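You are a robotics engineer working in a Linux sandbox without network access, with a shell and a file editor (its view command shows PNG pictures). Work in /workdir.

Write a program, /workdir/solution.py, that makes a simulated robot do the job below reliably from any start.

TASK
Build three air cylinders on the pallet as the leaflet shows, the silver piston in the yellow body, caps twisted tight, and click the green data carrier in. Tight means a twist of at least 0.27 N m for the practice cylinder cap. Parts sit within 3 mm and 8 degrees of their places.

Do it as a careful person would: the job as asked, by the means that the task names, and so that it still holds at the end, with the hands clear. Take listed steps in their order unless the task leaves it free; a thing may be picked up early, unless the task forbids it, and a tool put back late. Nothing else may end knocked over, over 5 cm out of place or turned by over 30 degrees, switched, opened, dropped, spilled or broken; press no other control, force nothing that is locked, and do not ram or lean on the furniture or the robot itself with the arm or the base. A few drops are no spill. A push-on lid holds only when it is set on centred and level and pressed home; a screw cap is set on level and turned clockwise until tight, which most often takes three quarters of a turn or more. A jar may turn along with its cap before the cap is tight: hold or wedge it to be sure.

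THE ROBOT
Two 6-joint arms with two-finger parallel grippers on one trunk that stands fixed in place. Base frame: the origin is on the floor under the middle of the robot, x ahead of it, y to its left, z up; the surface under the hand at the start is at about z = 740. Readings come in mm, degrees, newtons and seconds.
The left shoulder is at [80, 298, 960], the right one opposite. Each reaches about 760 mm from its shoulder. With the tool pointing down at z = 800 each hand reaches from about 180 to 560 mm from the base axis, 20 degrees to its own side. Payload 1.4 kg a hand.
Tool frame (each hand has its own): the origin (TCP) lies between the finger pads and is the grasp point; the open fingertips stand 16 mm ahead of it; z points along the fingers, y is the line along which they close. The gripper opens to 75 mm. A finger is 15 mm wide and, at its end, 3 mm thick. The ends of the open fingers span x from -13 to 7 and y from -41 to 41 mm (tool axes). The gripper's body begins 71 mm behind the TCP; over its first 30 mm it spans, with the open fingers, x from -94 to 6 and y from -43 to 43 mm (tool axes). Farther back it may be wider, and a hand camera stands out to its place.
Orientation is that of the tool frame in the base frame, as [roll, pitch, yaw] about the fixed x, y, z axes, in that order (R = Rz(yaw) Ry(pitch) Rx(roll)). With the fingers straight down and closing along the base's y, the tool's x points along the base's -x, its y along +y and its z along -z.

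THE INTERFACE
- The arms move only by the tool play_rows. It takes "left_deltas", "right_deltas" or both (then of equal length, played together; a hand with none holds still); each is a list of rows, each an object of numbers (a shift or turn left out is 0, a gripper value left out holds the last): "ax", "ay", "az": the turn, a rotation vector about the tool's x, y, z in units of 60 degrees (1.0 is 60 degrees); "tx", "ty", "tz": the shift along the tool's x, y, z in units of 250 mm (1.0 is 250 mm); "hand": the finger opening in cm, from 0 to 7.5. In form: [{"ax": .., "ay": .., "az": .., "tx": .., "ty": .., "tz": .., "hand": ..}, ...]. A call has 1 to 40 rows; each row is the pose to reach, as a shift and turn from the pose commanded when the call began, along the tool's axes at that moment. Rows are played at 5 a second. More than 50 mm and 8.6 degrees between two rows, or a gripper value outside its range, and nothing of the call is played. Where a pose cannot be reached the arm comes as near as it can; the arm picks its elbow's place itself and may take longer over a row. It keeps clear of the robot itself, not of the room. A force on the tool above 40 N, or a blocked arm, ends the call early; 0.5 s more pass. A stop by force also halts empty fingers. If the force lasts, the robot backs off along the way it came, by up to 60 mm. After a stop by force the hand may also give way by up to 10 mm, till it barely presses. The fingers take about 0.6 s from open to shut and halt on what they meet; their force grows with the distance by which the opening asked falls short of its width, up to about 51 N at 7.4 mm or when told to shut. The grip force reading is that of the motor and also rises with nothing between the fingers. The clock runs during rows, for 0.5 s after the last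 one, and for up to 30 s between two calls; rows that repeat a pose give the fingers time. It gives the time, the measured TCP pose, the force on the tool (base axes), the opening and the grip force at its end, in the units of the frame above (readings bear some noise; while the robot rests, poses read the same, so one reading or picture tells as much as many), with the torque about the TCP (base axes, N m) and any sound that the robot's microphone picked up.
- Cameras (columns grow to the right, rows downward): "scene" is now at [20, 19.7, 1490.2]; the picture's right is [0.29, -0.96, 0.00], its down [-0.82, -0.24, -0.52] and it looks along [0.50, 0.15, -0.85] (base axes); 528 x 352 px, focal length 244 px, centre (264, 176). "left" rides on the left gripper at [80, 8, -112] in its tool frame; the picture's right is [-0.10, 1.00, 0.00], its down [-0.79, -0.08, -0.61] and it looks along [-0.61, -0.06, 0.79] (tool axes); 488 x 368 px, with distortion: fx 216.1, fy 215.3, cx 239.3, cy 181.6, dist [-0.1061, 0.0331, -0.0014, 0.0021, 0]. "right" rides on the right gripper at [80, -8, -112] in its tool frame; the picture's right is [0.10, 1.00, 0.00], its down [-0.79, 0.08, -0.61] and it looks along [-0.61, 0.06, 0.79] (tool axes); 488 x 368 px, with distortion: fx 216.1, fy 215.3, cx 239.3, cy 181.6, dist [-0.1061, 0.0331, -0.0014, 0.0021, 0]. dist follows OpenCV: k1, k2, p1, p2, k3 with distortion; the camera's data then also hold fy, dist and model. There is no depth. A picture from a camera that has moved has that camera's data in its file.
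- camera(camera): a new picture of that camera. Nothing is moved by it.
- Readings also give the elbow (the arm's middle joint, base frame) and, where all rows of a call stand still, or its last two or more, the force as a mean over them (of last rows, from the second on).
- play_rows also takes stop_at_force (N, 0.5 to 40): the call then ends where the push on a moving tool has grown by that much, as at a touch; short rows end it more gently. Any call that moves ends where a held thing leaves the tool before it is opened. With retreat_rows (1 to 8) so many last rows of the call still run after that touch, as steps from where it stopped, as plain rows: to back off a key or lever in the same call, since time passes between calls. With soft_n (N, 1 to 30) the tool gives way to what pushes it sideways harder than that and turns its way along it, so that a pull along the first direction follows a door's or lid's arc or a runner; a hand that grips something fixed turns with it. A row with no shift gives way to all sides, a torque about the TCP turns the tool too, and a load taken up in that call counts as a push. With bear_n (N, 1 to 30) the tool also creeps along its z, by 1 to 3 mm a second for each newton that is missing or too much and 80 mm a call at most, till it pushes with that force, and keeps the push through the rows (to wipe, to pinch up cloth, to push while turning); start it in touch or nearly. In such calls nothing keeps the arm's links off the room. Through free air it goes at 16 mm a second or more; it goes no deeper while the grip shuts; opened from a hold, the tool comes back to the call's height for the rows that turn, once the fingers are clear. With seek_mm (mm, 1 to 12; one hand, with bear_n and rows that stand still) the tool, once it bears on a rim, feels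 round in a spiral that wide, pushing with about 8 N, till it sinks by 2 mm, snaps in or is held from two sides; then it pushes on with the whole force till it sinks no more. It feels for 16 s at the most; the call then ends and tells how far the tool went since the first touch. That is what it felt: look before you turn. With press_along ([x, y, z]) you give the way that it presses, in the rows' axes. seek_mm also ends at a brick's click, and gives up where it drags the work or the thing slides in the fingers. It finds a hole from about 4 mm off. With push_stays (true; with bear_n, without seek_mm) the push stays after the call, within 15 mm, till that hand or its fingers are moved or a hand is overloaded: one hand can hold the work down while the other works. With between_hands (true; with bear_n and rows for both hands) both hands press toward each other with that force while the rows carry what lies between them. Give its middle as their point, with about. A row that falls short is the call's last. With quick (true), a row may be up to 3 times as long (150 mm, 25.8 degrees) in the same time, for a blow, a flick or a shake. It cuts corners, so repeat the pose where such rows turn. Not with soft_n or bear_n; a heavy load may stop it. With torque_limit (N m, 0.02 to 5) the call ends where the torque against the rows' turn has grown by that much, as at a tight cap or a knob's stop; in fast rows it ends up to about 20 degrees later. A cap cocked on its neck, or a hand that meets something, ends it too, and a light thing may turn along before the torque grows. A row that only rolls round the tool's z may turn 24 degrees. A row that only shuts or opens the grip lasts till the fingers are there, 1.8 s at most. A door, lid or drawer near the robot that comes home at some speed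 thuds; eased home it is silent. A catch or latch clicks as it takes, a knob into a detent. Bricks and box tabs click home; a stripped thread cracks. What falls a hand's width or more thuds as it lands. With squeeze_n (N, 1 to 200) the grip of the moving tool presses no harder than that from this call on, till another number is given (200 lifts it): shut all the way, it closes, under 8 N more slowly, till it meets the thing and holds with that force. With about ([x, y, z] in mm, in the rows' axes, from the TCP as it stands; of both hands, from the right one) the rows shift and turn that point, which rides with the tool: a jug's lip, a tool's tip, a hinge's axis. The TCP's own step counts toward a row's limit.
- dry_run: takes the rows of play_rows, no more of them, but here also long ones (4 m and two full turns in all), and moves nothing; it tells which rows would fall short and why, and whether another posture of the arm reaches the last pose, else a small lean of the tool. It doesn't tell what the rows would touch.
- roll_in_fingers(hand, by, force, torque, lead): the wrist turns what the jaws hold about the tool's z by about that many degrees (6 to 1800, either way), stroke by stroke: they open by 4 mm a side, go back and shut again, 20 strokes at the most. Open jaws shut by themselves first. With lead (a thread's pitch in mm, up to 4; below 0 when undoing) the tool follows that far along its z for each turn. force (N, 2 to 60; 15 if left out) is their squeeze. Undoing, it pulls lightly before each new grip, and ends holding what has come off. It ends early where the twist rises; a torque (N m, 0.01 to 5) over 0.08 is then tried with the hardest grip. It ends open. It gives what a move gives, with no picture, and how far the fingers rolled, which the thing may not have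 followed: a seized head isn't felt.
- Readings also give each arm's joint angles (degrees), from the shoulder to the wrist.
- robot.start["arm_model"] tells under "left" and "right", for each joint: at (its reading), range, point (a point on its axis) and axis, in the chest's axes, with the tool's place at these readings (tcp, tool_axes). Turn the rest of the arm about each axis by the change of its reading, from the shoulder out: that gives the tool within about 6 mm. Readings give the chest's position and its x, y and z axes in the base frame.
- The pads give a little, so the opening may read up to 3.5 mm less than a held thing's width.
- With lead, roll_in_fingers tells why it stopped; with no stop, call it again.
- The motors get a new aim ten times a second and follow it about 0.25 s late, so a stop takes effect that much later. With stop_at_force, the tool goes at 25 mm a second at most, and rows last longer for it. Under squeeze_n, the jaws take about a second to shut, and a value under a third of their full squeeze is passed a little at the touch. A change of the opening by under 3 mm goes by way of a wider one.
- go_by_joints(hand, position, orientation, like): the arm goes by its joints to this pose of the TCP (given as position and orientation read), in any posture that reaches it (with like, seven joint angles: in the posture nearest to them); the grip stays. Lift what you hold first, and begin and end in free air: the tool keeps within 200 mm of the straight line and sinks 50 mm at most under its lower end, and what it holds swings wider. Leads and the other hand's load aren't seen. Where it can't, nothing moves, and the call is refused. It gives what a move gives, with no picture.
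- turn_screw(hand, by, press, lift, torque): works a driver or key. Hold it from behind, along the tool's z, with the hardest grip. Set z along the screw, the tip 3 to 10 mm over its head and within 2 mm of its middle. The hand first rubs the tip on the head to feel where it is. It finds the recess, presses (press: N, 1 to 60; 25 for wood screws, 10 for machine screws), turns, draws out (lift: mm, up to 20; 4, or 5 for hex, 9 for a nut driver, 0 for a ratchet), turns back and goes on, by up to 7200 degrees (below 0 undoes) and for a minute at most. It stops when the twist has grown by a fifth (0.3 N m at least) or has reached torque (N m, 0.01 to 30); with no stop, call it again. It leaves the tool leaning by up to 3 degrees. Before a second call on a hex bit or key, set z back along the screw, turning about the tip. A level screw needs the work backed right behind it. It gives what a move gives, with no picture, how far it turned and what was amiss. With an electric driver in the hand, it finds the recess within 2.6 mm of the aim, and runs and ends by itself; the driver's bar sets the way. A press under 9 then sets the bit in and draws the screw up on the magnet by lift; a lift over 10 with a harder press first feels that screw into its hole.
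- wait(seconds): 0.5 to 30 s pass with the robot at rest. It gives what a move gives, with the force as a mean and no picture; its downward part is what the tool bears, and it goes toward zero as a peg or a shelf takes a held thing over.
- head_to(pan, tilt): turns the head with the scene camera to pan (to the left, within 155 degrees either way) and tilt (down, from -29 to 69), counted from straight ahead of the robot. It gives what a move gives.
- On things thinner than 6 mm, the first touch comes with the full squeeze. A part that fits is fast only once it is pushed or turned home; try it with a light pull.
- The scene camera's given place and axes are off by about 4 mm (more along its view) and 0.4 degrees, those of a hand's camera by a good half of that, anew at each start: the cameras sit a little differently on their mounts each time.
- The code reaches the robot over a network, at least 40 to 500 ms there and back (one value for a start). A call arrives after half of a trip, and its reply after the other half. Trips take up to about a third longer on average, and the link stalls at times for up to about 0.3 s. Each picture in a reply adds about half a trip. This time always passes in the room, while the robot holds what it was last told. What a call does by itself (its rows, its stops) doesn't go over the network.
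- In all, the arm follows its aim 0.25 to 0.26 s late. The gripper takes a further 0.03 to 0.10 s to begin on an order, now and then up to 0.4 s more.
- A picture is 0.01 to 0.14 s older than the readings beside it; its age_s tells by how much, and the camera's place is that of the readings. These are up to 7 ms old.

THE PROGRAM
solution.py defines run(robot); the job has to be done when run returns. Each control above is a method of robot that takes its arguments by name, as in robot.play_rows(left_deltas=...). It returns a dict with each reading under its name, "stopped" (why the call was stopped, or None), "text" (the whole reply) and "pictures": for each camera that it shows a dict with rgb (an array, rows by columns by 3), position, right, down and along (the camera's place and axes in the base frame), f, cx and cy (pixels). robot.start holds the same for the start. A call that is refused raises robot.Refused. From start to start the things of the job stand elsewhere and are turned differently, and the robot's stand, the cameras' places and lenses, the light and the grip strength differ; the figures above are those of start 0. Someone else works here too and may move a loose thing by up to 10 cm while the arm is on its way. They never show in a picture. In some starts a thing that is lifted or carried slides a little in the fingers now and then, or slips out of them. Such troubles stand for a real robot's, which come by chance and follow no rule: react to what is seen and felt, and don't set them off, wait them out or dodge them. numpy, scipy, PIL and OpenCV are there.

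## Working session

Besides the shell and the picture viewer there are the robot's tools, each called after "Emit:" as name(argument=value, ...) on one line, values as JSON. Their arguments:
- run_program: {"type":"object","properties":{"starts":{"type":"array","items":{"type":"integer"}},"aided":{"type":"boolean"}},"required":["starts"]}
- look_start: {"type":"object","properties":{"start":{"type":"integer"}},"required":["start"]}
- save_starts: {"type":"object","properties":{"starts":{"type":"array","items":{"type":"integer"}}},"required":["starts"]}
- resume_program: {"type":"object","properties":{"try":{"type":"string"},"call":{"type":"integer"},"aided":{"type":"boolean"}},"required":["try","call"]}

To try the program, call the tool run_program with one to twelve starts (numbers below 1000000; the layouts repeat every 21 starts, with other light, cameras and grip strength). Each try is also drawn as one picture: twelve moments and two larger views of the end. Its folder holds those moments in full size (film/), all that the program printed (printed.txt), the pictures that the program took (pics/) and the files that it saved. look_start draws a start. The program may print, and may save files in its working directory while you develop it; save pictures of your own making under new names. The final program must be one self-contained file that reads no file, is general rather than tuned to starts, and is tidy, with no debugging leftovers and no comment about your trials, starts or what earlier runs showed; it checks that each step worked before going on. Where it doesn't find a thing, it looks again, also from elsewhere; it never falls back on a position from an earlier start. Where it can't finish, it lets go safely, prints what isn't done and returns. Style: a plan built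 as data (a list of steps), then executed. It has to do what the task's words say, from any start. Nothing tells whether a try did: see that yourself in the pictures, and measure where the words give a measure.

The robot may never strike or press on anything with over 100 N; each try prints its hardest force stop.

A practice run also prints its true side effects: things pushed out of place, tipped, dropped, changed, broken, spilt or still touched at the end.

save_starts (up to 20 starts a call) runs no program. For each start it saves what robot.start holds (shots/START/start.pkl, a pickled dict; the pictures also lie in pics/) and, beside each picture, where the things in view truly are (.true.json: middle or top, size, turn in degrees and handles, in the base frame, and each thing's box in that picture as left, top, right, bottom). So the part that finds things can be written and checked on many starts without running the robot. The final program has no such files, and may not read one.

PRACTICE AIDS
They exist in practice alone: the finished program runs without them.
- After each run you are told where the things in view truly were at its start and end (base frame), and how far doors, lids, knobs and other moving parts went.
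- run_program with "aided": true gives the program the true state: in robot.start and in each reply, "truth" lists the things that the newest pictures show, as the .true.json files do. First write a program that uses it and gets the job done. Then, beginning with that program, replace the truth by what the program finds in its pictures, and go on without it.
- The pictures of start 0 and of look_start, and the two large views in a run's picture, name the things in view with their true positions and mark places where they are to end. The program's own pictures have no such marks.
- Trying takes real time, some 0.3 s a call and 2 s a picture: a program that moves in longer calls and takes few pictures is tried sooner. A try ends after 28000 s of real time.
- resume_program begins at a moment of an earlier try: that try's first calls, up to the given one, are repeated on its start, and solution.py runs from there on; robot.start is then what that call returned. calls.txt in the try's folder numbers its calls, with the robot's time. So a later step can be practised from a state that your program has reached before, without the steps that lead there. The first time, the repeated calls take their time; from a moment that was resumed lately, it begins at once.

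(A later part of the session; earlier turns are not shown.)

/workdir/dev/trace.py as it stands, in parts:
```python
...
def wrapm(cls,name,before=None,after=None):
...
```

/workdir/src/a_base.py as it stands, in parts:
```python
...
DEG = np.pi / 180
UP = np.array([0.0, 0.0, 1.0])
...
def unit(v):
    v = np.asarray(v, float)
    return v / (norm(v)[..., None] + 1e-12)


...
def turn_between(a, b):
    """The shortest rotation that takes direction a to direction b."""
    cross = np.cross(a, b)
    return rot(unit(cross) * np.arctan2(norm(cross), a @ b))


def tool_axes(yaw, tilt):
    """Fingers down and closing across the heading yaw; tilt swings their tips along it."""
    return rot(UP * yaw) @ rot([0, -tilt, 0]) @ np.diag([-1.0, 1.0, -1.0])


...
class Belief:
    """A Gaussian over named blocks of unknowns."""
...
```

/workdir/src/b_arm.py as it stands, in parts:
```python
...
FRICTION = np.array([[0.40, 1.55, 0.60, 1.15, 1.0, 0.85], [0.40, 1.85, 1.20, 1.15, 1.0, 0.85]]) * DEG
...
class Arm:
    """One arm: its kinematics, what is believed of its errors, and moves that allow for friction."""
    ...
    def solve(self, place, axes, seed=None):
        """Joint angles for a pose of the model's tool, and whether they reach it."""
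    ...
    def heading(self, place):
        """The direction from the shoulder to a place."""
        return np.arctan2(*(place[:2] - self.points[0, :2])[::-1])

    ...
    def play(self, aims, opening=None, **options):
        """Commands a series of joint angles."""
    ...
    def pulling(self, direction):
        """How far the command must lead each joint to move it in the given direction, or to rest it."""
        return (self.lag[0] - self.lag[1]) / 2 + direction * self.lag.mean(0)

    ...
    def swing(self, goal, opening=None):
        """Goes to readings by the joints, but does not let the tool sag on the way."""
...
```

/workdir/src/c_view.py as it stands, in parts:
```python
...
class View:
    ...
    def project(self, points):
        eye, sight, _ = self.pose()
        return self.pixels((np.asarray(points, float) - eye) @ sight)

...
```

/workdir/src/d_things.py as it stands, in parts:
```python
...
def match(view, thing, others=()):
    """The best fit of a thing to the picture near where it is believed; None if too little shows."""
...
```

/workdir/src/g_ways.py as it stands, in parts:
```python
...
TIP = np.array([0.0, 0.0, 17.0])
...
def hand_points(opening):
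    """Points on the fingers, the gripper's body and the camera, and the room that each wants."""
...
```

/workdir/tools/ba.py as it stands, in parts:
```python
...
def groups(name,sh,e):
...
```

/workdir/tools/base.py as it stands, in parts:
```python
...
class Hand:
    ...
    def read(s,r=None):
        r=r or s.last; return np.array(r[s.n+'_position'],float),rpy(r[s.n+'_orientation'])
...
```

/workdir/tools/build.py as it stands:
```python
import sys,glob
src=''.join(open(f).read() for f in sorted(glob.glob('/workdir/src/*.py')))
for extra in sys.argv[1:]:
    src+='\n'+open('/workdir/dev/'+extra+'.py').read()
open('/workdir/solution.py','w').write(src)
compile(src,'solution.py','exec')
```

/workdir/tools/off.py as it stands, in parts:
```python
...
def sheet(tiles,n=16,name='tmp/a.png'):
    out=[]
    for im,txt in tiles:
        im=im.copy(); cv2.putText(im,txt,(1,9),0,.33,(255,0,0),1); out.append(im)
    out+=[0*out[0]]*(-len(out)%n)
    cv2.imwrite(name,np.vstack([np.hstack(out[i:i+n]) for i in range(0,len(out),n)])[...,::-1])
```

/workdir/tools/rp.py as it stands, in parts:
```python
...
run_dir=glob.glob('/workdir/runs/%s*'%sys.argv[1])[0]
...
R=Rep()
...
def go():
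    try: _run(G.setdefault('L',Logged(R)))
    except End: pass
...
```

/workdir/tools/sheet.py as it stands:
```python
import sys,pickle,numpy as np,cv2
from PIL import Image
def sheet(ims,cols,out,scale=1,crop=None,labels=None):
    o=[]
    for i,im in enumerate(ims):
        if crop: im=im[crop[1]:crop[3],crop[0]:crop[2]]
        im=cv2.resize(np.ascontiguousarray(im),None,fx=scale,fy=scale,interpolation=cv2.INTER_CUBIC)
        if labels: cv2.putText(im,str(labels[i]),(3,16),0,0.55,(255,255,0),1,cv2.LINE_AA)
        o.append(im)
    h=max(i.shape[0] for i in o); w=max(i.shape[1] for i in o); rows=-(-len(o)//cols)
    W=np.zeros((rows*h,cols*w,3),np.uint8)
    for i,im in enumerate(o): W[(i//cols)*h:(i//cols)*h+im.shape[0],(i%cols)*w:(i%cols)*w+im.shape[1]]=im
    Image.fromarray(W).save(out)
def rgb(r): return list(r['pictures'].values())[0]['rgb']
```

View /workdir/tmp/a.png

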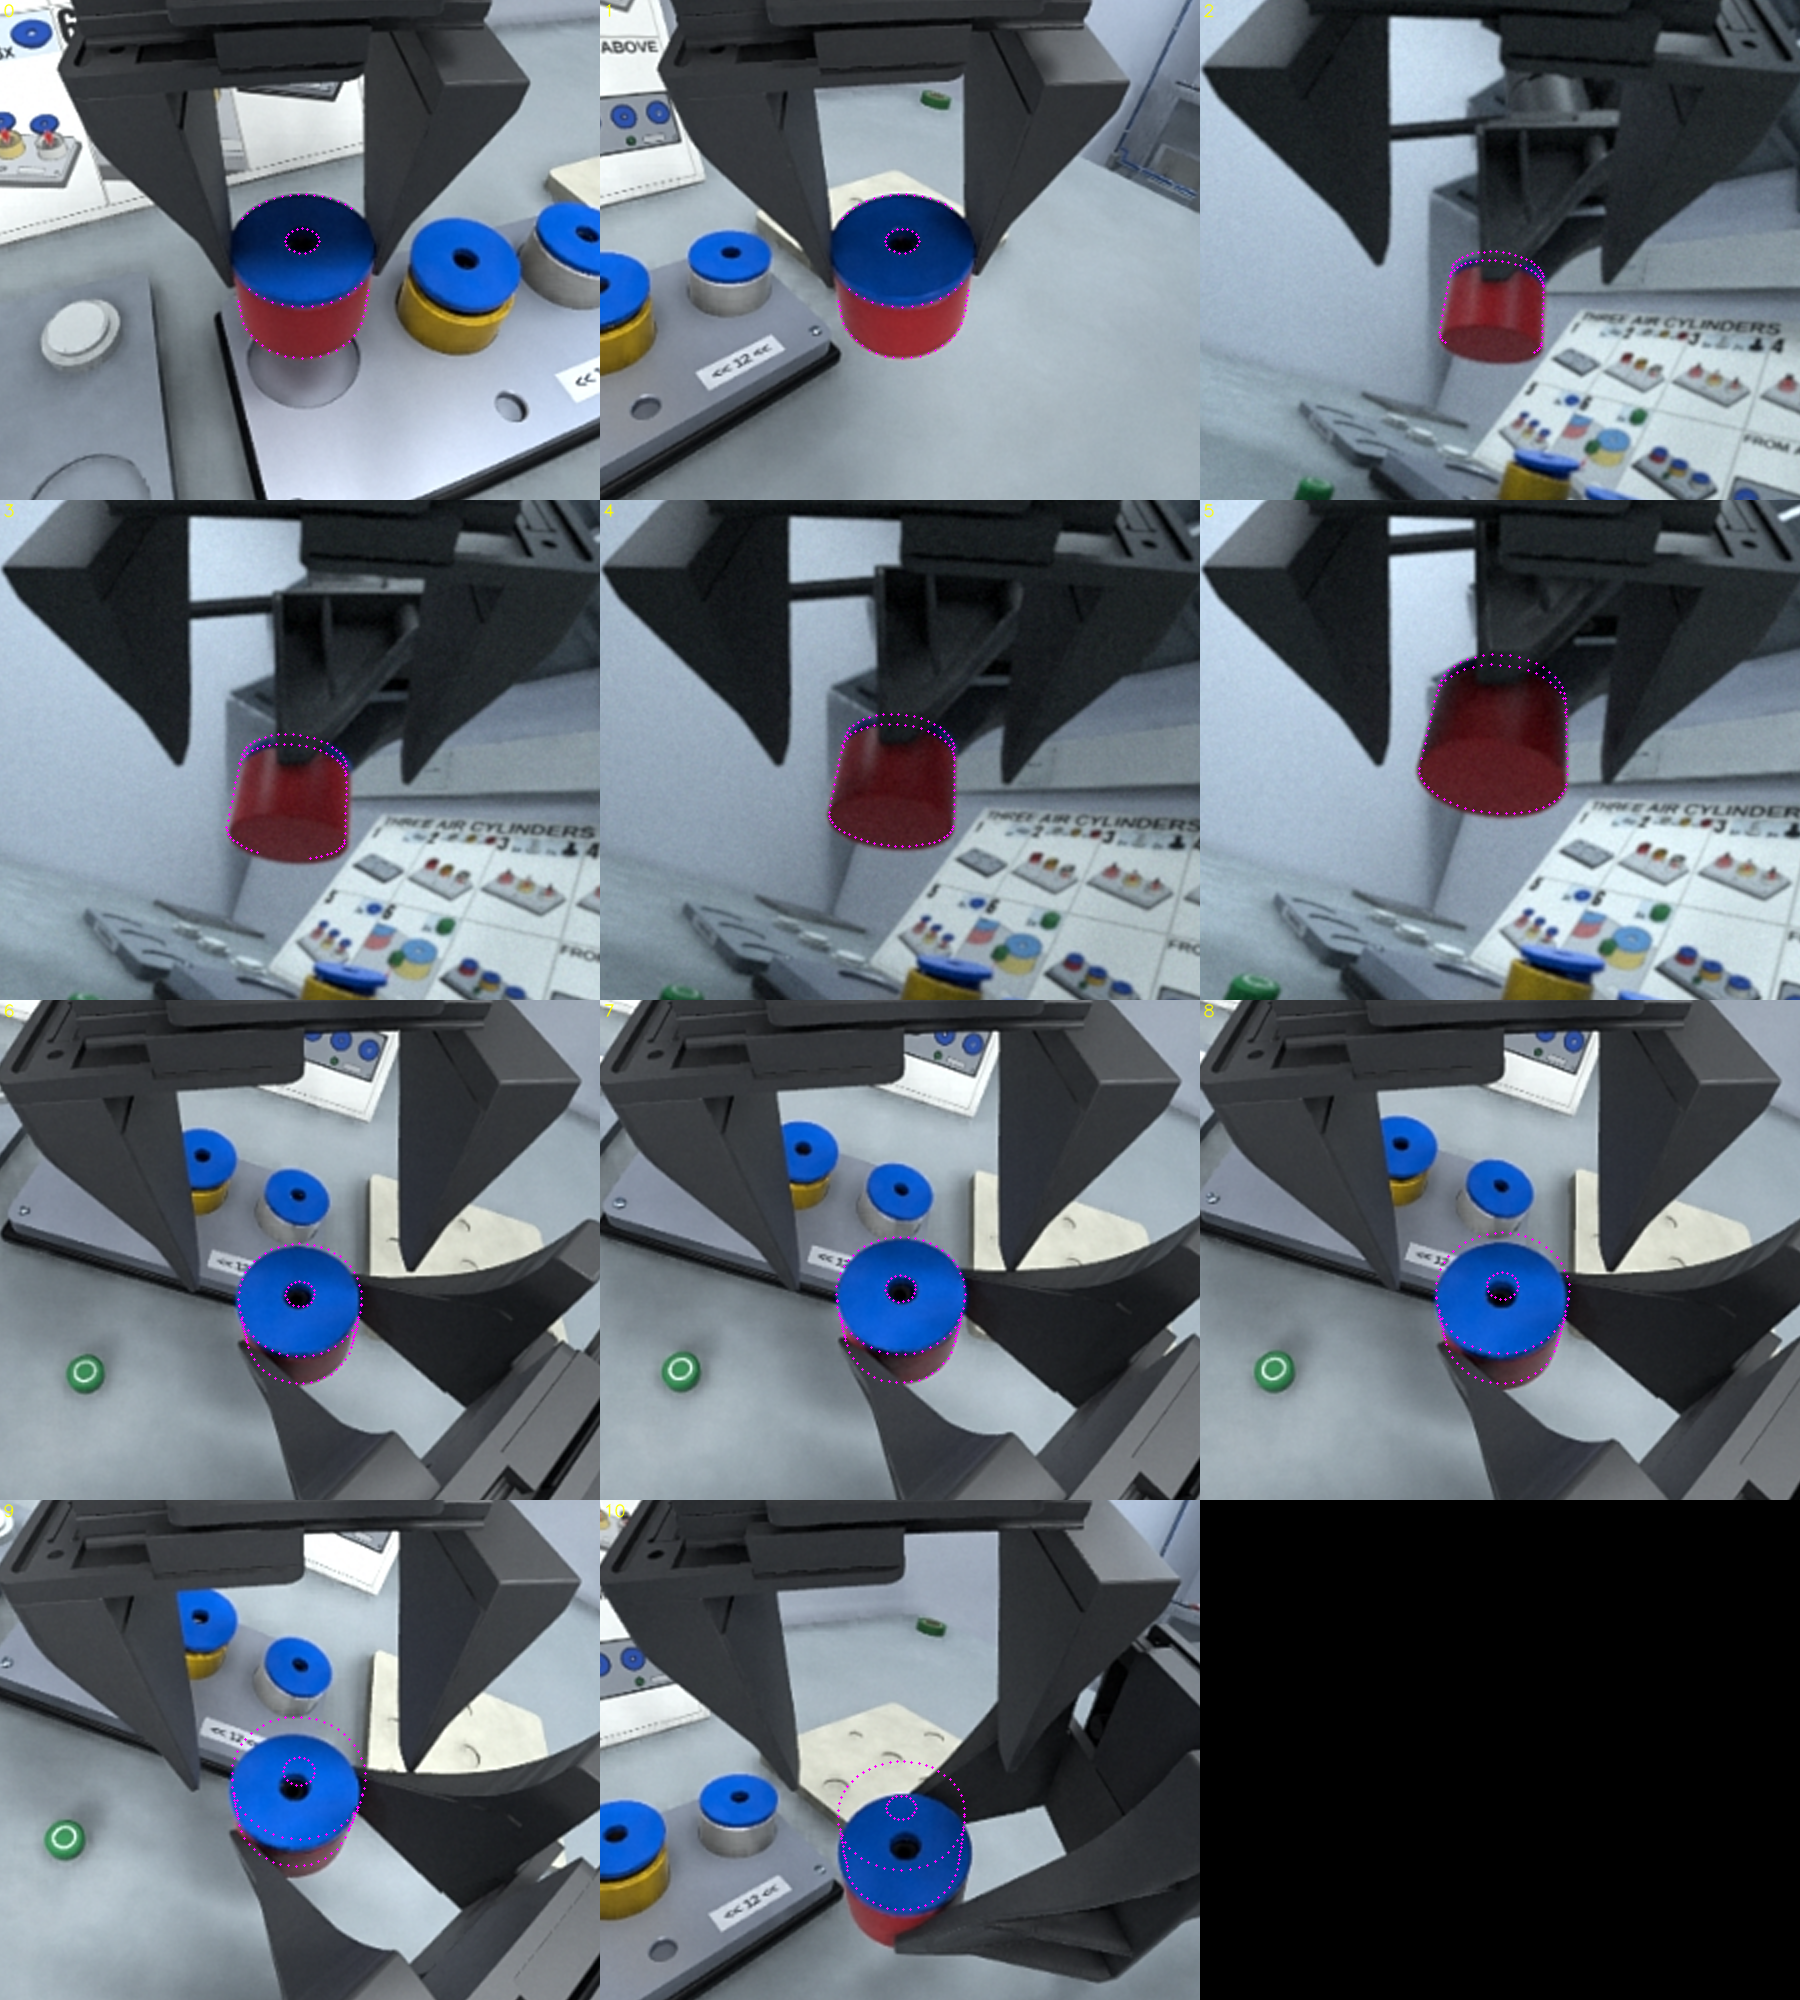

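```bash
cd /workdir; grep -n "pallet\"" src/d_things.py; grep -n STATIONS src/i_job.py
```

```text
206:    "pallet": Plate((105.3, 55.25), 28.1, [(x, 14, 25.07) for x in (-74.1, 0, 74.1)] + [(0, -38, 6.44)], 27.1,
5:STATIONS = {"red": -74.0, "yellow": 0.0, "white": 74.0}
21:        return Seat(self.world.pallet, np.array([STATIONS[station], 14, 22]), 6, 7)
```

```bash
cd /workdir; cat > tmp/c1.py <<'EOF'
import sys,glob,pickle
for f in sorted(glob.glob('/workdir/src/*.py')): exec(compile(open(f).read(),f,'exec'))
from scipy.spatial import cKDTree
np.set_printoptions(precision=1,suppress=True,linewidth=200)
S=np.array([(17, -6, 6, 3), (7, -13, 8, 3.5), (-5, -20, 9, 4), (-22, -32, 10, 9.5), (-40, -45, 11, 15), (-66, -62, 12, 22)],float)[::-1]
def cloud(op):
    P=[]
    for z in np.arange(-66,17.1,1):
        b,f,t=(np.interp(z,S[:,0],S[:,k]) for k in (1,2,3))
        for x in np.linspace(b,f,int(f-b)+1):
            for y in np.linspace(0,t,3):
                P+= [(x,op/2+y,z),(x,-op/2-y,z)]
    hp,w=hand_points(op)
    return np.vstack([P,hp[w>0]])
if __name__=='__main__':
  for h,t in((9,90),(7,90),(9,100),(9,105),(10,110),(10,115)):
    tool=tool_axes(0,t*DEG); o=h*UP+6*tool[:,2]-tool@TIP
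    H=cloud(47)@tool.T+o; T=cKDTree(H)
    for op in (47,58,72):
        out=[]
        for phi in (-70,-60,-50,-40,0,40,50,60,70):
            tt=tool_axes((-90+phi)*DEG,0); P=cloud(op)@tt.T+31.5*UP-tt@TIP
            out.append(T.query(P)[0].min())
        print(h,t,op,np.array(out))
EOF
OPENBLAS_NUM_THREADS=1 python tmp/c1.py; python - <<'EOF'
import pickle
st=pickle.load(open('/workdir/runs/027_start63/log.pkl','rb'))[0][2]
print(st['arm_model']['left']['range'],st['arm_model']['right']['range'])
EOF
```

```text
9 90 47 [ 2.9  3.   3.   2.7 10.8  2.7  3.   3.   2.9]
9 90 58 [1.8 0.4 0.4 0.3 8.9 0.3 0.3 0.4 1.8]
9 90 72 [2.9 0.2 0.  0.1 6.4 0.1 0.1 0.3 3.5]
7 90 47 [ 4.5  4.1  4.4  3.9 11.7  3.9  4.4  4.1  4.5]
7 90 58 [3.4 1.1 0.4 0.3 9.8 0.3 0.4 1.1 3.4]
7 90 72 [3.9 0.3 0.  0.1 7.4 0.1 0.1 0.3 4. ]
9 100 47 [ 6.8  6.5  6.8  6.5 14.9  6.5  6.8  6.5  6.8]
9 100 58 [ 6.2  4.4  3.5  3.6 13.5  3.6  3.5  4.4  6.2]
9 100 72 [ 6.8  3.   1.   0.3 11.7  0.3  1.   3.   6.8]
9 105 47 [ 8.7  8.4  8.6  8.4 16.9  8.4  8.6  8.4  8.7]
9 105 58 [ 8.2  6.8  6.   6.1 15.7  6.1  6.   6.8  8.2]
9 105 72 [ 8.8  5.7  3.9  3.1 14.2  3.1  3.9  5.7  8.8]
10 110 47 [ 9.3  9.3  9.4  9.2 18.1  9.2  9.4  9.3  9.3]
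10 110 58 [ 9.   8.1  7.6  7.7 17.2  7.7  7.6  8.1  9. ]
10 110 72 [ 9.8  7.4  5.9  5.3 16.1  5.3  5.9  7.4  9.8]
10 115 47 [10.9 10.9 10.9 10.9 19.7 10.9 10.9 10.9 10.9]
10 115 58 [10.7 10.3 10.  10.  19.1 10.  10.  10.3 10.7]
10 115 72 [11.4  9.9  8.8  8.4 18.4  8.4  8.8  9.9 11.4]
[[-148.0, 173.0], [-88.0, 118.0], [0.0, 0.0], [2.0, 175.0], [-88.0, 88.0], [2.0, 178.0], [-118.0, 118.0]] [[-148.0, 173.0], [-88.0, 118.0], [0.0, 0.0], [2.0, 175.0], [-88.0, 88.0], [2.0, 178.0], [-118.0, 118.0]]
```

```bash
cd /workdir; cat > tmp/c2.py <<'EOF'
exec(open('tmp/c1.py').read().split("if __name__")[0])
class F: start=pickle.load(open('/workdir/runs/027_start63/log.pkl','rb'))[0][2]
B=Belief(); L,Rr=[Arm(F,B,n) for n in('left','right')]
def marg(a,q): return (abs(q[:,None]-a.limits).min()/DEG)
for arm,helper in((L,Rr),(Rr,L)):
 for px,py,pz in((370,60,865),(360,30,865),(380,0,865)):
  for la,lo in((34,0),(34,8),(30,8)):
    place=np.array([px,py*arm.side,pz],float); own,others=(unit((place-one.points[0])*[1,1,0]) for one in(arm,helper))
    lean=turn_between(UP,unit(UP+np.tan(la*DEG)*others-np.tan(lo*DEG)*own)); hy=helper.heading(place); yaw=hy-90*DEG*arm.side
    tool=lean@tool_axes(hy,110*DEG); o=place+10*lean[:,2]+6*tool[:,2]-tool@TIP
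    hs=[helper.solve(o-b*tool[:,2],tool) for b in(70,0)]; H=cloud(75)@tool.T+o; T=cKDTree(cloud(47)@tool.T+o)
    out=[];cl=[]
    for phi,tilt,h in[(p,0,31.5) for p in(-60,-30,0,30,60)]+[(0,t,20) for t in(-10,20,45)]:
        tt=lean@tool_axes(yaw+phi*DEG,tilt*DEG); p=place+h*lean[:,2]-tt@TIP; q,ok=arm.solve(p,tt); out.append(min(marg(arm,q),q[2]/DEG-25) if ok else -1); cl.append(T.query(cloud(58)@tt.T+p)[0].min())
    print(arm.name,(px,py),la,lo,'helper',[round(marg(helper,q)) if ok else -1 for q,ok in hs],(hs[1][0]/DEG).round(),'low %.0f'%H[:,2].min(),'top',np.array(out).round(),'clear',np.array(cl).round())
EOF
OPENBLAS_NUM_THREADS=1 python tmp/c2.py
```

```text
left (370, 60) 34 0 helper [18, 26] [ 49.  25. 141. -62.  90.  -0.] low 797 top [ 8.  5.  4.  4.  7. -1. 41. 45.] clear [ 8.  8. 17.  8.  8.  8. 12.  3.]
left (370, 60) 34 8 helper [18, 25] [ 50.  25. 142. -63.  91.  -7.] low 792 top [20. 17. 16. 16. 18.  1. 49. 36.] clear [ 8.  8. 17.  8.  8.  8. 12.  3.]
left (370, 60) 30 8 helper [11, 16] [ 50.  28. 143. -72.  90.  -7.] low 782 top [22. 20. 19. 19. 21.  4. 53. 36.] clear [ 8.  8. 17.  8.  8.  8. 12.  3.]
left (360, 30) 34 0 helper [11, 23] [ 48.  21. 148. -65.  90.  -0.] low 797 top [ 8.  6.  4.  5.  8. -1. 43. 45.] clear [ 8.  8. 17.  8.  8.  8. 12.  3.]
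left (360, 30) 34 8 helper [11, 22] [ 49.  21. 149. -66.  91.  -7.] low 793 top [21. 18. 17. 18. 20.  1. 49. 37.] clear [ 8.  8. 17.  8.  8.  8. 12.  3.]
left (360, 30) 30 8 helper [8, 13] [ 49.  25. 150. -75.  90.  -7.] low 783 top [23. 21. 19. 20. 22.  4. 54. 36.] clear [ 8.  8. 17.  8.  8.  8. 12.  3.]
left (380, 0) 34 0 helper [10, 22] [ 43.  20. 150. -66.  90.  -0.] low 797 top [-1. -1. -1. -1. -1. -1. 36. 50.] clear [ 8.  8. 17.  8.  8.  8. 12.  3.]
left (380, 0) 34 8 helper [9, 21] [ 44.  20. 150. -67.  91.  -7.] low 792 top [13.  9.  6.  7. 10. -1. 49. 47.] clear [ 8.  8. 17.  8.  8.  8. 12.  3.]
left (380, 0) 30 8 helper [6, 11] [ 44.  25. 152. -77.  90.  -7.] low 782 top [15. 12.  9. 10. 13. -1. 51. 46.] clear [ 8.  8. 17.  8.  8.  8. 12.  3.]
right (370, 60) 34 0 helper [18, 26] [ 49.  25. 141. -62.  90.  -0.] low 797 top [ 7.  4.  4.  5.  8. -1. 41. 45.] clear [ 8.  8. 17.  8.  8.  8. 12.  3.]
right (370, 60) 34 8 helper [18, 25] [ 50.  25. 142. -63.  91.  -7.] low 792 top [18. 16. 16. 17. 20.  1. 49. 36.] clear [ 8.  8. 17.  8.  8.  8. 12.  3.]
right (370, 60) 30 8 helper [11, 16] [ 50.  28. 144. -72.  90.  -7.] low 782 top [21. 19. 19. 20. 22.  4. 53. 36.] clear [ 8.  8. 17.  8.  8.  8. 12.  3.]
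right (360, 30) 34 0 helper [11, 23] [ 48.  21. 148. -65.  90.  -0.] low 797 top [ 8.  5.  4.  6.  8. -1. 43. 45.] clear [ 8.  8. 17.  8.  8.  8. 12.  3.]
right (360, 30) 34 8 helper [11, 22] [ 49.  21. 149. -66.  91.  -7.] low 793 top [20. 18. 17. 18. 21.  1. 49. 37.] clear [ 8.  8. 17.  8.  8.  8. 12.  3.]
right (360, 30) 30 8 helper [8, 13] [ 49.  25. 150. -75.  90.  -7.] low 783 top [22. 20. 19. 21. 23.  4. 54. 36.] clear [ 8.  8. 17.  8.  8.  8. 12.  3.]
right (380, 0) 34 0 helper [10, 22] [ 43.  20. 150. -66.  90.  -0.] low 797 top [-1. -1. -1. -1. -1. -1. 36. 50.] clear [ 8.  8. 17.  8.  8.  8. 12.  3.]
right (380, 0) 34 8 helper [9, 21] [ 44.  20. 150. -67.  91.  -7.] low 792 top [10.  7.  6.  9. 13. -1. 49. 47.] clear [ 8.  8. 17.  8.  8.  8. 12.  3.]
right (380, 0) 30 8 helper [6, 11] [ 44.  25. 152. -77.  90.  -7.] low 782 top [13. 10.  9. 12. 15. -1. 51. 46.] clear [ 8.  8. 17.  8.  8.  8. 12.  3.]
```

```bash
cd /workdir; cat > dev/exp1.py <<'EOF'
np.set_printoptions(precision=2,suppress=True,linewidth=200)
def run(robot):
    B=Belief(); arms=[Arm(robot,B,n) for n in('left','right')]; rnd=np.random.default_rng(0)
    a,tilt,p=(arms[0],20,(500,250,860)) if robot.start['left_position'][1]>283 else (arms[1],35,(540,-150,860))
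    p=np.array(p,float); a.swing(a.solve(p,tool_axes(a.heading(p),tilt*DEG))[0]); q0=a.q
    print(a.name,q0/DEG,a.lag/DEG)
    for name,back,pre,post in(('b.8',.8,1,2),('b1.5',1.5,1,2),('b.8x2',.8,2,2),('b0.4',.4,1,2)):
        E=[]
        for k in range(12):
            goal=a.q.copy(); goal[3:5]=q0[3:5]+rnd.uniform(-.4,.4,2)*DEG
            s=np.array([0,0,0,1,1,0.]); F=FRICTION[0]
            rest=a.pulling(0)*(1-s)
            a.play([goal+rest-s*(F+back*DEG)]*pre+[goal+rest+s*F]*post)
            E.append((a.q-goal)/DEG)
        E=np.array(E); print(name,'j4',E[:,3],'sd %.3f'%E[:,3].std()); print(name,'j5',E[:,4],'sd %.3f'%E[:,4].std(),'others',E.std(0))
EOF
python tools/build.py exp1
```

```text
(no output)
```

Emit:
run_program(starts=[63,66,67,68], aided=true)

```text
start 63: the program ran to its end; ended at 75 s after 49 calls; force stops 0; side effects: none; picture: runs/029_start63/film.png
truly, at the start (base frame, mm): practice pallet middle [490.0, 135.0, 754.0], turned -90.0 degrees; red practice cylinder body middle [558.0, 531.0, 755.0], turned -24.0 degrees; black practice piston middle [477.0, -264.0, 754.0], turned -2.0 degrees; practice spring middle [374.0, 209.0, 750.0], turned -38.0 degrees; yellow practice cylinder body middle [393.0, 520.0, 755.0], turned -164.0 degrees; silver practice piston middle [608.0, 6.0, 754.0], turned -43.0 degrees; practice spring middle [584.0, 194.0, 750.0], turned 44.0 degrees; white practice cylinder body middle [389.0, 378.0, 755.0], turned 120.0 degrees; black practice piston middle [402.0, -17.0, 754.0], turned 133.0 degrees; practice spring middle [361.0, -37.0, 750.0], turned 171.0 degrees; practice cylinder cap middle [552.0, 461.0, 768.0], turned -90.0 degrees; practice cylinder cap middle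 [552.0, 385.0, 768.0], turned -90.0 degrees; practice cylinder cap middle [552.0, 309.0, 768.0], turned -90.0 degrees; data carrier middle [361.0, 157.0, 750.0], turned 161.0 degrees; piston and spring board middle [519.0, -116.0, 747.0], turned -88.0 degrees; cylinder shell board middle [510.0, 385.0, 753.0], turned -90.0 degrees
truly, at the end (base frame, mm): practice pallet middle [490.0, 135.0, 754.0], turned -90.0 degrees; red practice cylinder body middle [558.0, 531.0, 755.0], turned -24.0 degrees; black practice piston middle [477.0, -264.0, 754.0], turned -2.0 degrees; practice spring middle [374.0, 209.0, 750.0], turned -38.0 degrees; yellow practice cylinder body middle [393.0, 520.0, 755.0], turned -164.0 degrees; silver practice piston middle [608.0, 6.0, 754.0], turned -43.0 degrees; practice spring middle [584.0, 194.0, 750.0], turned 44.0 degrees; white practice cylinder body middle [389.0, 378.0, 755.0], turned 120.0 degrees; black practice piston middle [402.0, -17.0, 754.0], turned 133.0 degrees; practice spring middle [361.0, -37.0, 750.0], turned 171.0 degrees; practice cylinder cap middle [552.0, 461.0, 768.0], turned -90.0 degrees; practice cylinder cap middle [552.0, 309.0, 768.0], turned -90.0 degrees; data carrier middle [361.0, 157.0, 750.0], turned 161.0 degrees; piston and spring board middle [519.0, -116.0, 747.0], turned -88.0 degrees; cylinder shell board middle [510.0, 385.0, 753.0], turned -90.0 degrees; air cylinder leaflet middle [760.0, 204.0, 873.0], turned -86.0 degrees
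right [16.62 34.07 91.67 19.97 90.1   0.44] [[0.4  1.56 0.7  1.15 0.97 0.85]
 [0.33 1.85 1.2  1.4  1.   0.96]]
b.8 j4 [ 0.37  0.85  0.28  0.46  0.41  0.01 -0.    0.04 -0.06  0.39  0.69  0.14] sd 0.273
b.8 j5 [ 0.1   0.31 -0.1   0.04 -0.12  0.51  0.52  0.41  0.06  0.15  0.42  0.01] sd 0.222 others [0.05 0.04 0.07 0.27 0.22 0.08]
b1.5 j4 [ 0.18 -0.01  0.12  0.03  0.54  0.06  0.07 -0.01  0.1  -0.15  0.04  0.18] sd 0.159
b1.5 j5 [ 0.24  0.18  0.33  0.31  0.08  0.33 -0.07  0.11  0.15  0.17  0.02  0.19] sd 0.119 others [0.07 0.03 0.06 0.16 0.12 0.04]
b.8x2 j4 [-0.43 -0.89 -0.75  0.05  0.03 -0.3  -0.42 -0.16 -0.35 -0.01 -0.44 -0.07] sd 0.289
b.8x2 j5 [-0.14  0.13  0.08 -0.23 -0.3   0.13 -0.19 -0.18 -0.22 -0.16 -0.05 -0.47] sd 0.173 others [0.07 0.03 0.07 0.29 0.17 0.05]
b0.4 j4 [ 0.01 -0.06 -0.02 -0.24 -0.11  0.11  0.22 -0.03  0.45 -0.21  0.42 -0.36] sd 0.240
b0.4 j5 [-0.04  0.42 -0.11  0.35  0.3   0.07  0.1  -0.06  0.16 -0.09  0.11  0.05] sd 0.168 others [0.05 0.02 0.04 0.24 0.17 0.06]

start 66: the program ran to its end; ended at 60 s after 49 calls; force stops 0; side effects: none; picture: runs/029_start66/film.png
truly, at the start (base frame, mm): practice pallet middle [493.0, 73.0, 754.0], turned -90.0 degrees; red practice cylinder body middle [570.0, 502.0, 755.0], turned 139.0 degrees; black practice piston middle [402.0, -234.0, 754.0], turned -65.0 degrees; practice spring middle [516.0, -306.0, 750.0], turned 23.0 degrees; yellow practice cylinder body middle [390.0, 423.0, 755.0], turned 60.0 degrees; silver practice piston middle [635.0, -163.0, 754.0], turned 60.0 degrees; practice spring middle [370.0, -15.0, 750.0], turned 28.0 degrees; white practice cylinder body middle [658.0, 376.0, 755.0], turned 46.0 degrees; black practice piston middle [444.0,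 -280.0, 754.0], turned 72.0 degrees; practice spring middle [393.0, 70.0, 750.0], turned 173.0 degrees; practice cylinder cap middle [558.0, 416.0, 768.0], turned -89.0 degrees; practice cylinder cap middle [560.0, 340.0, 768.0], turned -89.0 degrees; practice cylinder cap middle [562.0, 264.0, 768.0], turned -89.0 degrees; data carrier middle [604.0, -205.0, 750.0], turned -91.0 degrees; piston and spring board middle [510.0, -155.0, 747.0], turned -90.0 degrees; cylinder shell board middle [518.0, 339.0, 753.0], turned -89.0 degrees
truly, at the end (base frame, mm): practice pallet middle [493.0, 73.0, 754.0], turned -90.0 degrees; red practice cylinder body middle [570.0, 502.0, 755.0], turned 139.0 degrees; black practice piston middle [402.0, -234.0, 754.0], turned -65.0 degrees; practice spring middle [516.0, -306.0, 750.0], turned 23.0 degrees; yellow practice cylinder body middle [390.0, 423.0, 755.0], turned 60.0 degrees; silver practice piston middle [635.0, -163.0, 754.0], turned 60.0 degrees; practice spring middle [370.0, -15.0, 750.0], turned 28.0 degrees; white practice cylinder body middle [658.0, 376.0, 755.0], turned 46.0 degrees; black practice piston middle [444.0, -280.0, 754.0], turned 72.0 degrees; practice spring middle [393.0, 70.0, 750.0], turned 173.0 degrees; practice cylinder cap middle [558.0, 416.0, 768.0], turned -89.0 degrees; practice cylinder cap middle [560.0, 340.0, 768.0], turned -89.0 degrees; practice cylinder cap middle [562.0, 264.0, 768.0], turned -89.0 degrees; data carrier middle [604.0, -205.0, 750.0], turned -91.0 degrees; cylinder shell board middle [518.0, 339.0, 753.0], turned -89.0 degrees; air cylinder leaflet middle [729.0, 80.0, 873.0], turned -87.0 degrees
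left [ 6.95 33.49 89.14 38.27 89.52  0.05] [[0.33 1.39 0.6  1.15 1.   0.84]
 [0.4  1.85 1.08 1.34 0.88 0.85]]
b.8 j4 [0.18 0.44 0.03 0.4  0.46 0.25 0.25 0.39 0.34 0.72 0.55 0.01] sd 0.196
b.8 j5 [ 0.1   0.33  0.    0.17 -0.01  0.52  0.29  0.09  0.23  0.18  0.22  0.23] sd 0.141 others [0.06 0.04 0.08 0.2  0.14 0.06]
b1.5 j4 [-0.01  0.41  0.47  0.57  0.54 -0.    0.15  0.37  0.54  0.22  0.15  0.12] sd 0.205
b1.5 j5 [ 0.04 -0.16 -0.07 -0.08  0.06  0.32  0.04  0.15 -0.01 -0.16 -0.07  0.05] sd 0.129 others [0.07 0.03 0.06 0.21 0.13 0.05]
b.8x2 j4 [ 0.33  0.53  0.28 -0.06  0.35  0.16  0.04  0.15  0.13  0.28  0.59  0.15] sd 0.183
b.8x2 j5 [-0.02  0.05  0.09 -0.09  0.12  0.22 -0.   -0.01 -0.09 -0.02  0.18  0.03] sd 0.093 others [0.05 0.04 0.08 0.18 0.09 0.03]
b0.4 j4 [ 0.65  0.6   0.54  0.29  0.46  0.65  0.53  0.29  0.74  0.09  0.66 -0.04] sd 0.236
b0.4 j5 [0.11 0.39 0.04 0.38 0.34 0.13 0.17 0.09 0.25 0.07 0.14 0.06] sd 0.122 others [0.07 0.06 0.08 0.24 0.12 0.04]

start 67: the program ran to its end; ended at 60 s after 49 calls; force stops 0; side effects: none; picture: runs/029_start67/film.png
truly, at the start (base frame, mm): practice pallet middle [491.0, 125.0, 754.0], turned -86.0 degrees; red practice cylinder body middle [646.0, 397.0, 755.0], turned -117.0 degrees; black practice piston middle [370.0, -29.0, 754.0], turned 172.0 degrees; practice spring middle [568.0, -247.0, 750.0], turned -79.0 degrees; yellow practice cylinder body middle [375.0, 381.0, 755.0], turned -122.0 degrees; silver practice piston middle [434.0, -228.0, 754.0], turned 151.0 degrees; practice spring middle [388.0, 175.0, 750.0], turned -126.0 degrees; white practice cylinder body middle [486.0, 520.0, 755.0], turned -178.0 degrees; black practice piston middle [598.0, 28.0, 754.0], turned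 -16.0 degrees; practice spring middle [613.0, -171.0, 750.0], turned 91.0 degrees; practice cylinder cap middle [579.0, 457.0, 768.0], turned -92.0 degrees; practice cylinder cap middle [577.0, 381.0, 768.0], turned -92.0 degrees; practice cylinder cap middle [575.0, 305.0, 768.0], turned -92.0 degrees; data carrier middle [374.0, 117.0, 750.0], turned 138.0 degrees; piston and spring board middle [491.0, -110.0, 747.0], turned -88.0 degrees; cylinder shell board middle [535.0, 382.0, 753.0], turned -92.0 degrees
truly, at the end (base frame, mm): practice pallet middle [491.0, 125.0, 754.0], turned -86.0 degrees; red practice cylinder body middle [646.0, 397.0, 755.0], turned -117.0 degrees; black practice piston middle [370.0, -29.0, 754.0], turned 172.0 degrees; practice spring middle [568.0, -247.0, 750.0], turned -79.0 degrees; yellow practice cylinder body middle [375.0, 381.0, 755.0], turned -122.0 degrees; silver practice piston middle [434.0, -228.0, 754.0], turned 151.0 degrees; practice spring middle [388.0, 175.0, 750.0], turned -126.0 degrees; white practice cylinder body middle [486.0, 520.0, 755.0], turned -178.0 degrees; black practice piston middle [598.0, 28.0, 754.0], turned -16.0 degrees; practice spring middle [613.0, -171.0, 750.0], turned 91.0 degrees; practice cylinder cap middle [579.0, 457.0, 768.0], turned -92.0 degrees; practice cylinder cap middle [577.0, 381.0, 768.0], turned -92.0 degrees; practice cylinder cap middle [575.0, 305.0, 768.0], turned -92.0 degrees; data carrier middle [374.0, 117.0, 750.0], turned 138.0 degrees; piston and spring board middle [491.0, -110.0, 747.0], turned -88.0 degrees; air cylinder leaflet middle [767.0, 85.0, 873.0], turned -97.0 degrees
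right [16.9  34.38 91.73 19.29 90.22  0.15] [[0.4  1.48 0.72 1.15 0.95 0.85]
 [0.33 1.85 1.2  1.3  1.   0.89]]
b.8 j4 [0.08 0.43 0.27 0.45 0.4  0.23 0.19 0.33 0.11 0.62 0.84 0.33] sd 0.206
b.8 j5 [ 0.14  0.48 -0.09  0.28  0.21  0.45  0.23  0.13 -0.1  -0.02  0.26 -0.12] sd 0.195 others [0.05 0.05 0.07 0.21 0.2  0.05]
b1.5 j4 [ 0.39  0.13  0.2   0.14  0.3   0.02  0.09 -0.05  0.05  0.04  0.06  0.24] sd 0.122
b1.5 j5 [-0.12 -0.05  0.16  0.   -0.34  0.01 -0.07  0.14 -0.    0.07  0.24  0.23] sd 0.155 others [0.06 0.04 0.09 0.12 0.16 0.05]
b.8x2 j4 [-0.04  0.14  0.11  0.26 -0.02  0.28  0.1  -0.15 -0.33 -0.33 -0.34 -0.29] sd 0.224
b.8x2 j5 [-0.2  -0.16  0.23 -0.05  0.13 -0.13  0.12  0.1   0.35  0.04 -0.27 -0.19] sd 0.185 others [0.08 0.05 0.09 0.22 0.18 0.05]
b0.4 j4 [-0.01 -0.03  0.12  0.18  0.17  0.37  0.44  0.2   0.76  0.11  0.87  0.11] sd 0.275
b0.4 j5 [-0.12  0.3  -0.03  0.27  0.28  0.11  0.14 -0.06  0.17 -0.07  0.14  0.07] sd 0.138 others [0.06 0.03 0.06 0.28 0.14 0.05]

start 68: the program ran to its end; ended at 74 s after 49 calls; force stops 0; side effects: none; picture: runs/029_start68/film.png
truly, at the start (base frame, mm): practice pallet middle [503.0, 45.0, 754.0], turned -89.0 degrees; red practice cylinder body middle [468.0, 209.0, 766.0], turned 0.0 degrees; black practice piston middle [418.0, -172.0, 754.0], turned -67.0 degrees; practice spring middle [614.0, -134.0, 750.0], turned -55.0 degrees; yellow practice cylinder body middle [368.0, 365.0, 755.0], turned 64.0 degrees; silver practice piston middle [601.0, -212.0, 754.0], turned -19.0 degrees; practice spring middle [608.0, 8.0, 750.0], turned -50.0 degrees; white practice cylinder body middle [439.0, 453.0, 755.0], turned 39.0 degrees; black practice piston middle [639.0, -222.0, 754.0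], turned 179.0 degrees; practice spring middle [452.0, -322.0, 750.0], turned -47.0 degrees; practice cylinder cap middle [552.0, 361.0, 768.0], turned -90.0 degrees; practice cylinder cap middle [552.0, 285.0, 768.0], turned -90.0 degrees; practice cylinder cap middle [552.0, 209.0, 768.0], turned -90.0 degrees; data carrier middle [383.0, -70.0, 750.0], turned -20.0 degrees; piston and spring board middle [510.0, -205.0, 747.0], turned -90.0 degrees; cylinder shell board middle [510.0, 285.0, 753.0], turned -90.0 degrees
truly, at the end (base frame, mm): practice pallet middle [503.0, 45.0, 754.0], turned -89.0 degrees; red practice cylinder body middle [468.0, 209.0, 766.0], turned 0.0 degrees; black practice piston middle [418.0, -172.0, 754.0], turned -67.0 degrees; practice spring middle [614.0, -134.0, 750.0], turned -55.0 degrees; yellow practice cylinder body middle [368.0, 365.0, 755.0], turned 64.0 degrees; silver practice piston middle [601.0, -212.0, 754.0], turned -19.0 degrees; practice spring middle [608.0, 8.0, 750.0], turned -50.0 degrees; white practice cylinder body middle [439.0, 453.0, 755.0], turned 39.0 degrees; black practice piston middle [639.0, -222.0, 754.0], turned 179.0 degrees; practice spring middle [452.0, -322.0, 750.0], turned -47.0 degrees; practice cylinder cap middle [552.0, 361.0, 768.0], turned -90.0 degrees; practice cylinder cap middle [552.0, 285.0, 768.0], turned -90.0 degrees; practice cylinder cap middle [552.0, 209.0, 768.0], turned -90.0 degrees; data carrier middle [383.0, -70.0, 750.0], turned -20.0 degrees; cylinder shell board middle [510.0, 285.0, 753.0], turned -90.0 degrees; air cylinder leaflet middle [765.0, 127.0, 873.0], turned -88.0 degrees
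left [ 6.93 32.97 89.82 37.42 90.04  0.12] [[0.33 1.51 0.6  1.15 0.99 0.82]
 [0.4  1.85 1.23 1.13 1.   0.85]]
b.8 j4 [-0.19  0.33 -0.32  0.04  0.13 -0.23 -0.26 -0.17 -0.26  0.21  0.49  0.05] sd 0.253
b.8 j5 [ 0.11  0.33 -0.1   0.05 -0.12  0.52  0.32  0.22 -0.08 -0.02  0.23  0.01] sd 0.192 others [0.04 0.06 0.16 0.25 0.19 0.04]
b1.5 j4 [ 0.64  0.04  0.27  0.33  0.49 -0.04 -0.24 -0.25  0.    0.11  0.07  0.41] sd 0.269
b1.5 j5 [ 0.11 -0.04  0.02  0.04 -0.05 -0.02 -0.07  0.08  0.   -0.03 -0.05  0.03] sd 0.054 others [0.06 0.05 0.11 0.27 0.05 0.05]
b.8x2 j4 [0.16 0.47 0.11 0.4  0.44 0.18 0.57 0.37 0.07 0.18 0.15 0.39] sd 0.159
b.8x2 j5 [-0.01 -0.04  0.07  0.03 -0.09  0.08 -0.   -0.12 -0.21 -0.23 -0.04 -0.09] sd 0.096 others [0.03 0.06 0.11 0.16 0.1  0.06]
b0.4 j4 [0.58 0.39 0.33 0.33 0.51 0.74 0.82 0.61 0.83 0.2  0.99 0.22] sd 0.250
b0.4 j5 [-0.11  0.2  -0.15  0.28  0.25  0.02  0.03 -0.11  0.04 -0.16 -0.07 -0.13] sd 0.152 others [0.03 0.03 0.05 0.25 0.15 0.04]
```

```bash
cd /workdir; python - <<'EOF'
import pickle,collections,re,numpy as np,glob
D=collections.defaultdict(list)
for r in glob.glob('runs/028*'):
    for i,n,held,ok,f in pickle.load(open(r+'/q.pkl','rb')):
        m=re.match(r'q(\S+) n(\d+) s(\d+)',f); D[n,held].append([float(x) for x in m.groups()] if m else [0,0,0])
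for k,v in sorted(D.items()):
    v=np.array(v); print(k,len(v),'q',np.percentile(v[:,0],[0,10,50,90]).round(2),'n',np.percentile(v[:,1],[0,10,50,90]).round(),'s',np.percentile(v[:,2],[50,90,100]).round())
EOF
cat > tmp/h1.py <<'EOF'
ims=[];lab=[]
def cs(r,h,a,p,s):
    v=S['v']; c=v.project(s.place(s.rim)[None])[0]; ims.append(cv2.getRectSubPix(v.rgb,(100,100),(float(c[0]),float(c[1])))[::-1,::-1]); lab.append(p.name[:8])
S={}
wrapm(World,'look',after=lambda v,w,a:S.update(v=v))
wrapm(Hands,'check_seated',after=cs)
R.stop=550
go()
sheet(ims[3:],5,'a%s.png'%run_dir[-2:],scale=3,labels=lab[3:])
EOF
export OPENBLAS_NUM_THREADS=1; python tools/rp.py 028_start63 tmp/h1.py >/dev/null & python tools/rp.py 028_start66 tmp/h1.py >/dev/null; wait; python -c "
import cv2,numpy as np
cv2.imwrite('tmp/a.png',np.vstack([cv2.imread('tmp/a63.png'),cv2.imread('tmp/a66.png')]))"
```

```text
('black piston', False) 16 q [0.43 0.7  0.86 0.91] n [14. 19. 44. 45.] s [ 0.  1. 20.]
('black piston', True) 29 q [0.09 0.31 0.65 0.84] n [14. 15. 20. 27.] s [ 0.  3. 12.]
('cap', False) 24 q [0.84 0.89 0.92 0.94] n [68. 68. 68. 68.] s [ 0.  1. 24.]
('cap', True) 31 q [0.75 0.79 0.85 0.88] n [51. 51. 52. 53.] s [0. 0. 2.]
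('pallet', False) 26 q [0.76 0.78 0.84 0.9 ] n [ 98. 108. 154. 214.] s [0. 1. 1.]
('red body', False) 39 q [0.52 0.74 0.84 0.9 ] n [ 14.  38.  99. 158.] s [ 1.  5. 12.]
('red body', True) 10 q [0.7  0.74 0.75 0.77] n [132. 132. 133. 134.] s [0. 0. 1.]
('red cylinder', False) 8 q [0.01 0.03 0.81 0.83] n [68. 68. 89. 89.] s [0. 2. 3.]
('red cylinder', True) 32 q [0.   0.01 0.53 0.86] n [  0.  40.  90. 110.] s [1. 6. 9.]
('silver piston', False) 11 q [0.45 0.46 0.72 0.78] n [29. 31. 58. 58.] s [1. 2. 2.]
('silver piston', True) 13 q [0.6  0.67 0.78 0.84] n [22. 22. 23. 26.] s [0. 1. 1.]
('spring', False) 24 q [0.55 0.57 0.64 0.77] n [15. 17. 40. 40.] s [0. 2. 7.]
('spring', True) 29 q [0.51 0.64 0.73 0.79] n [18. 18. 20. 22.] s [ 0.  1. 15.]
('white body', False) 41 q [0.44 0.74 0.85 0.92] n [ 13.  51. 101. 162.] s [ 1.  7. 16.]
('white body', True) 8 q [0.64 0.65 0.73 0.82] n [128. 129. 131. 132.] s [0. 0. 1.]
('yellow body', False) 41 q [0.24 0.77 0.87 0.92] n [ 27.  38. 100. 140.] s [1. 3. 7.]
('yellow body', True) 8 q [0.83 0.84 0.86 0.88] n [125. 125. 128. 133.] s [0. 0. 1.]
```

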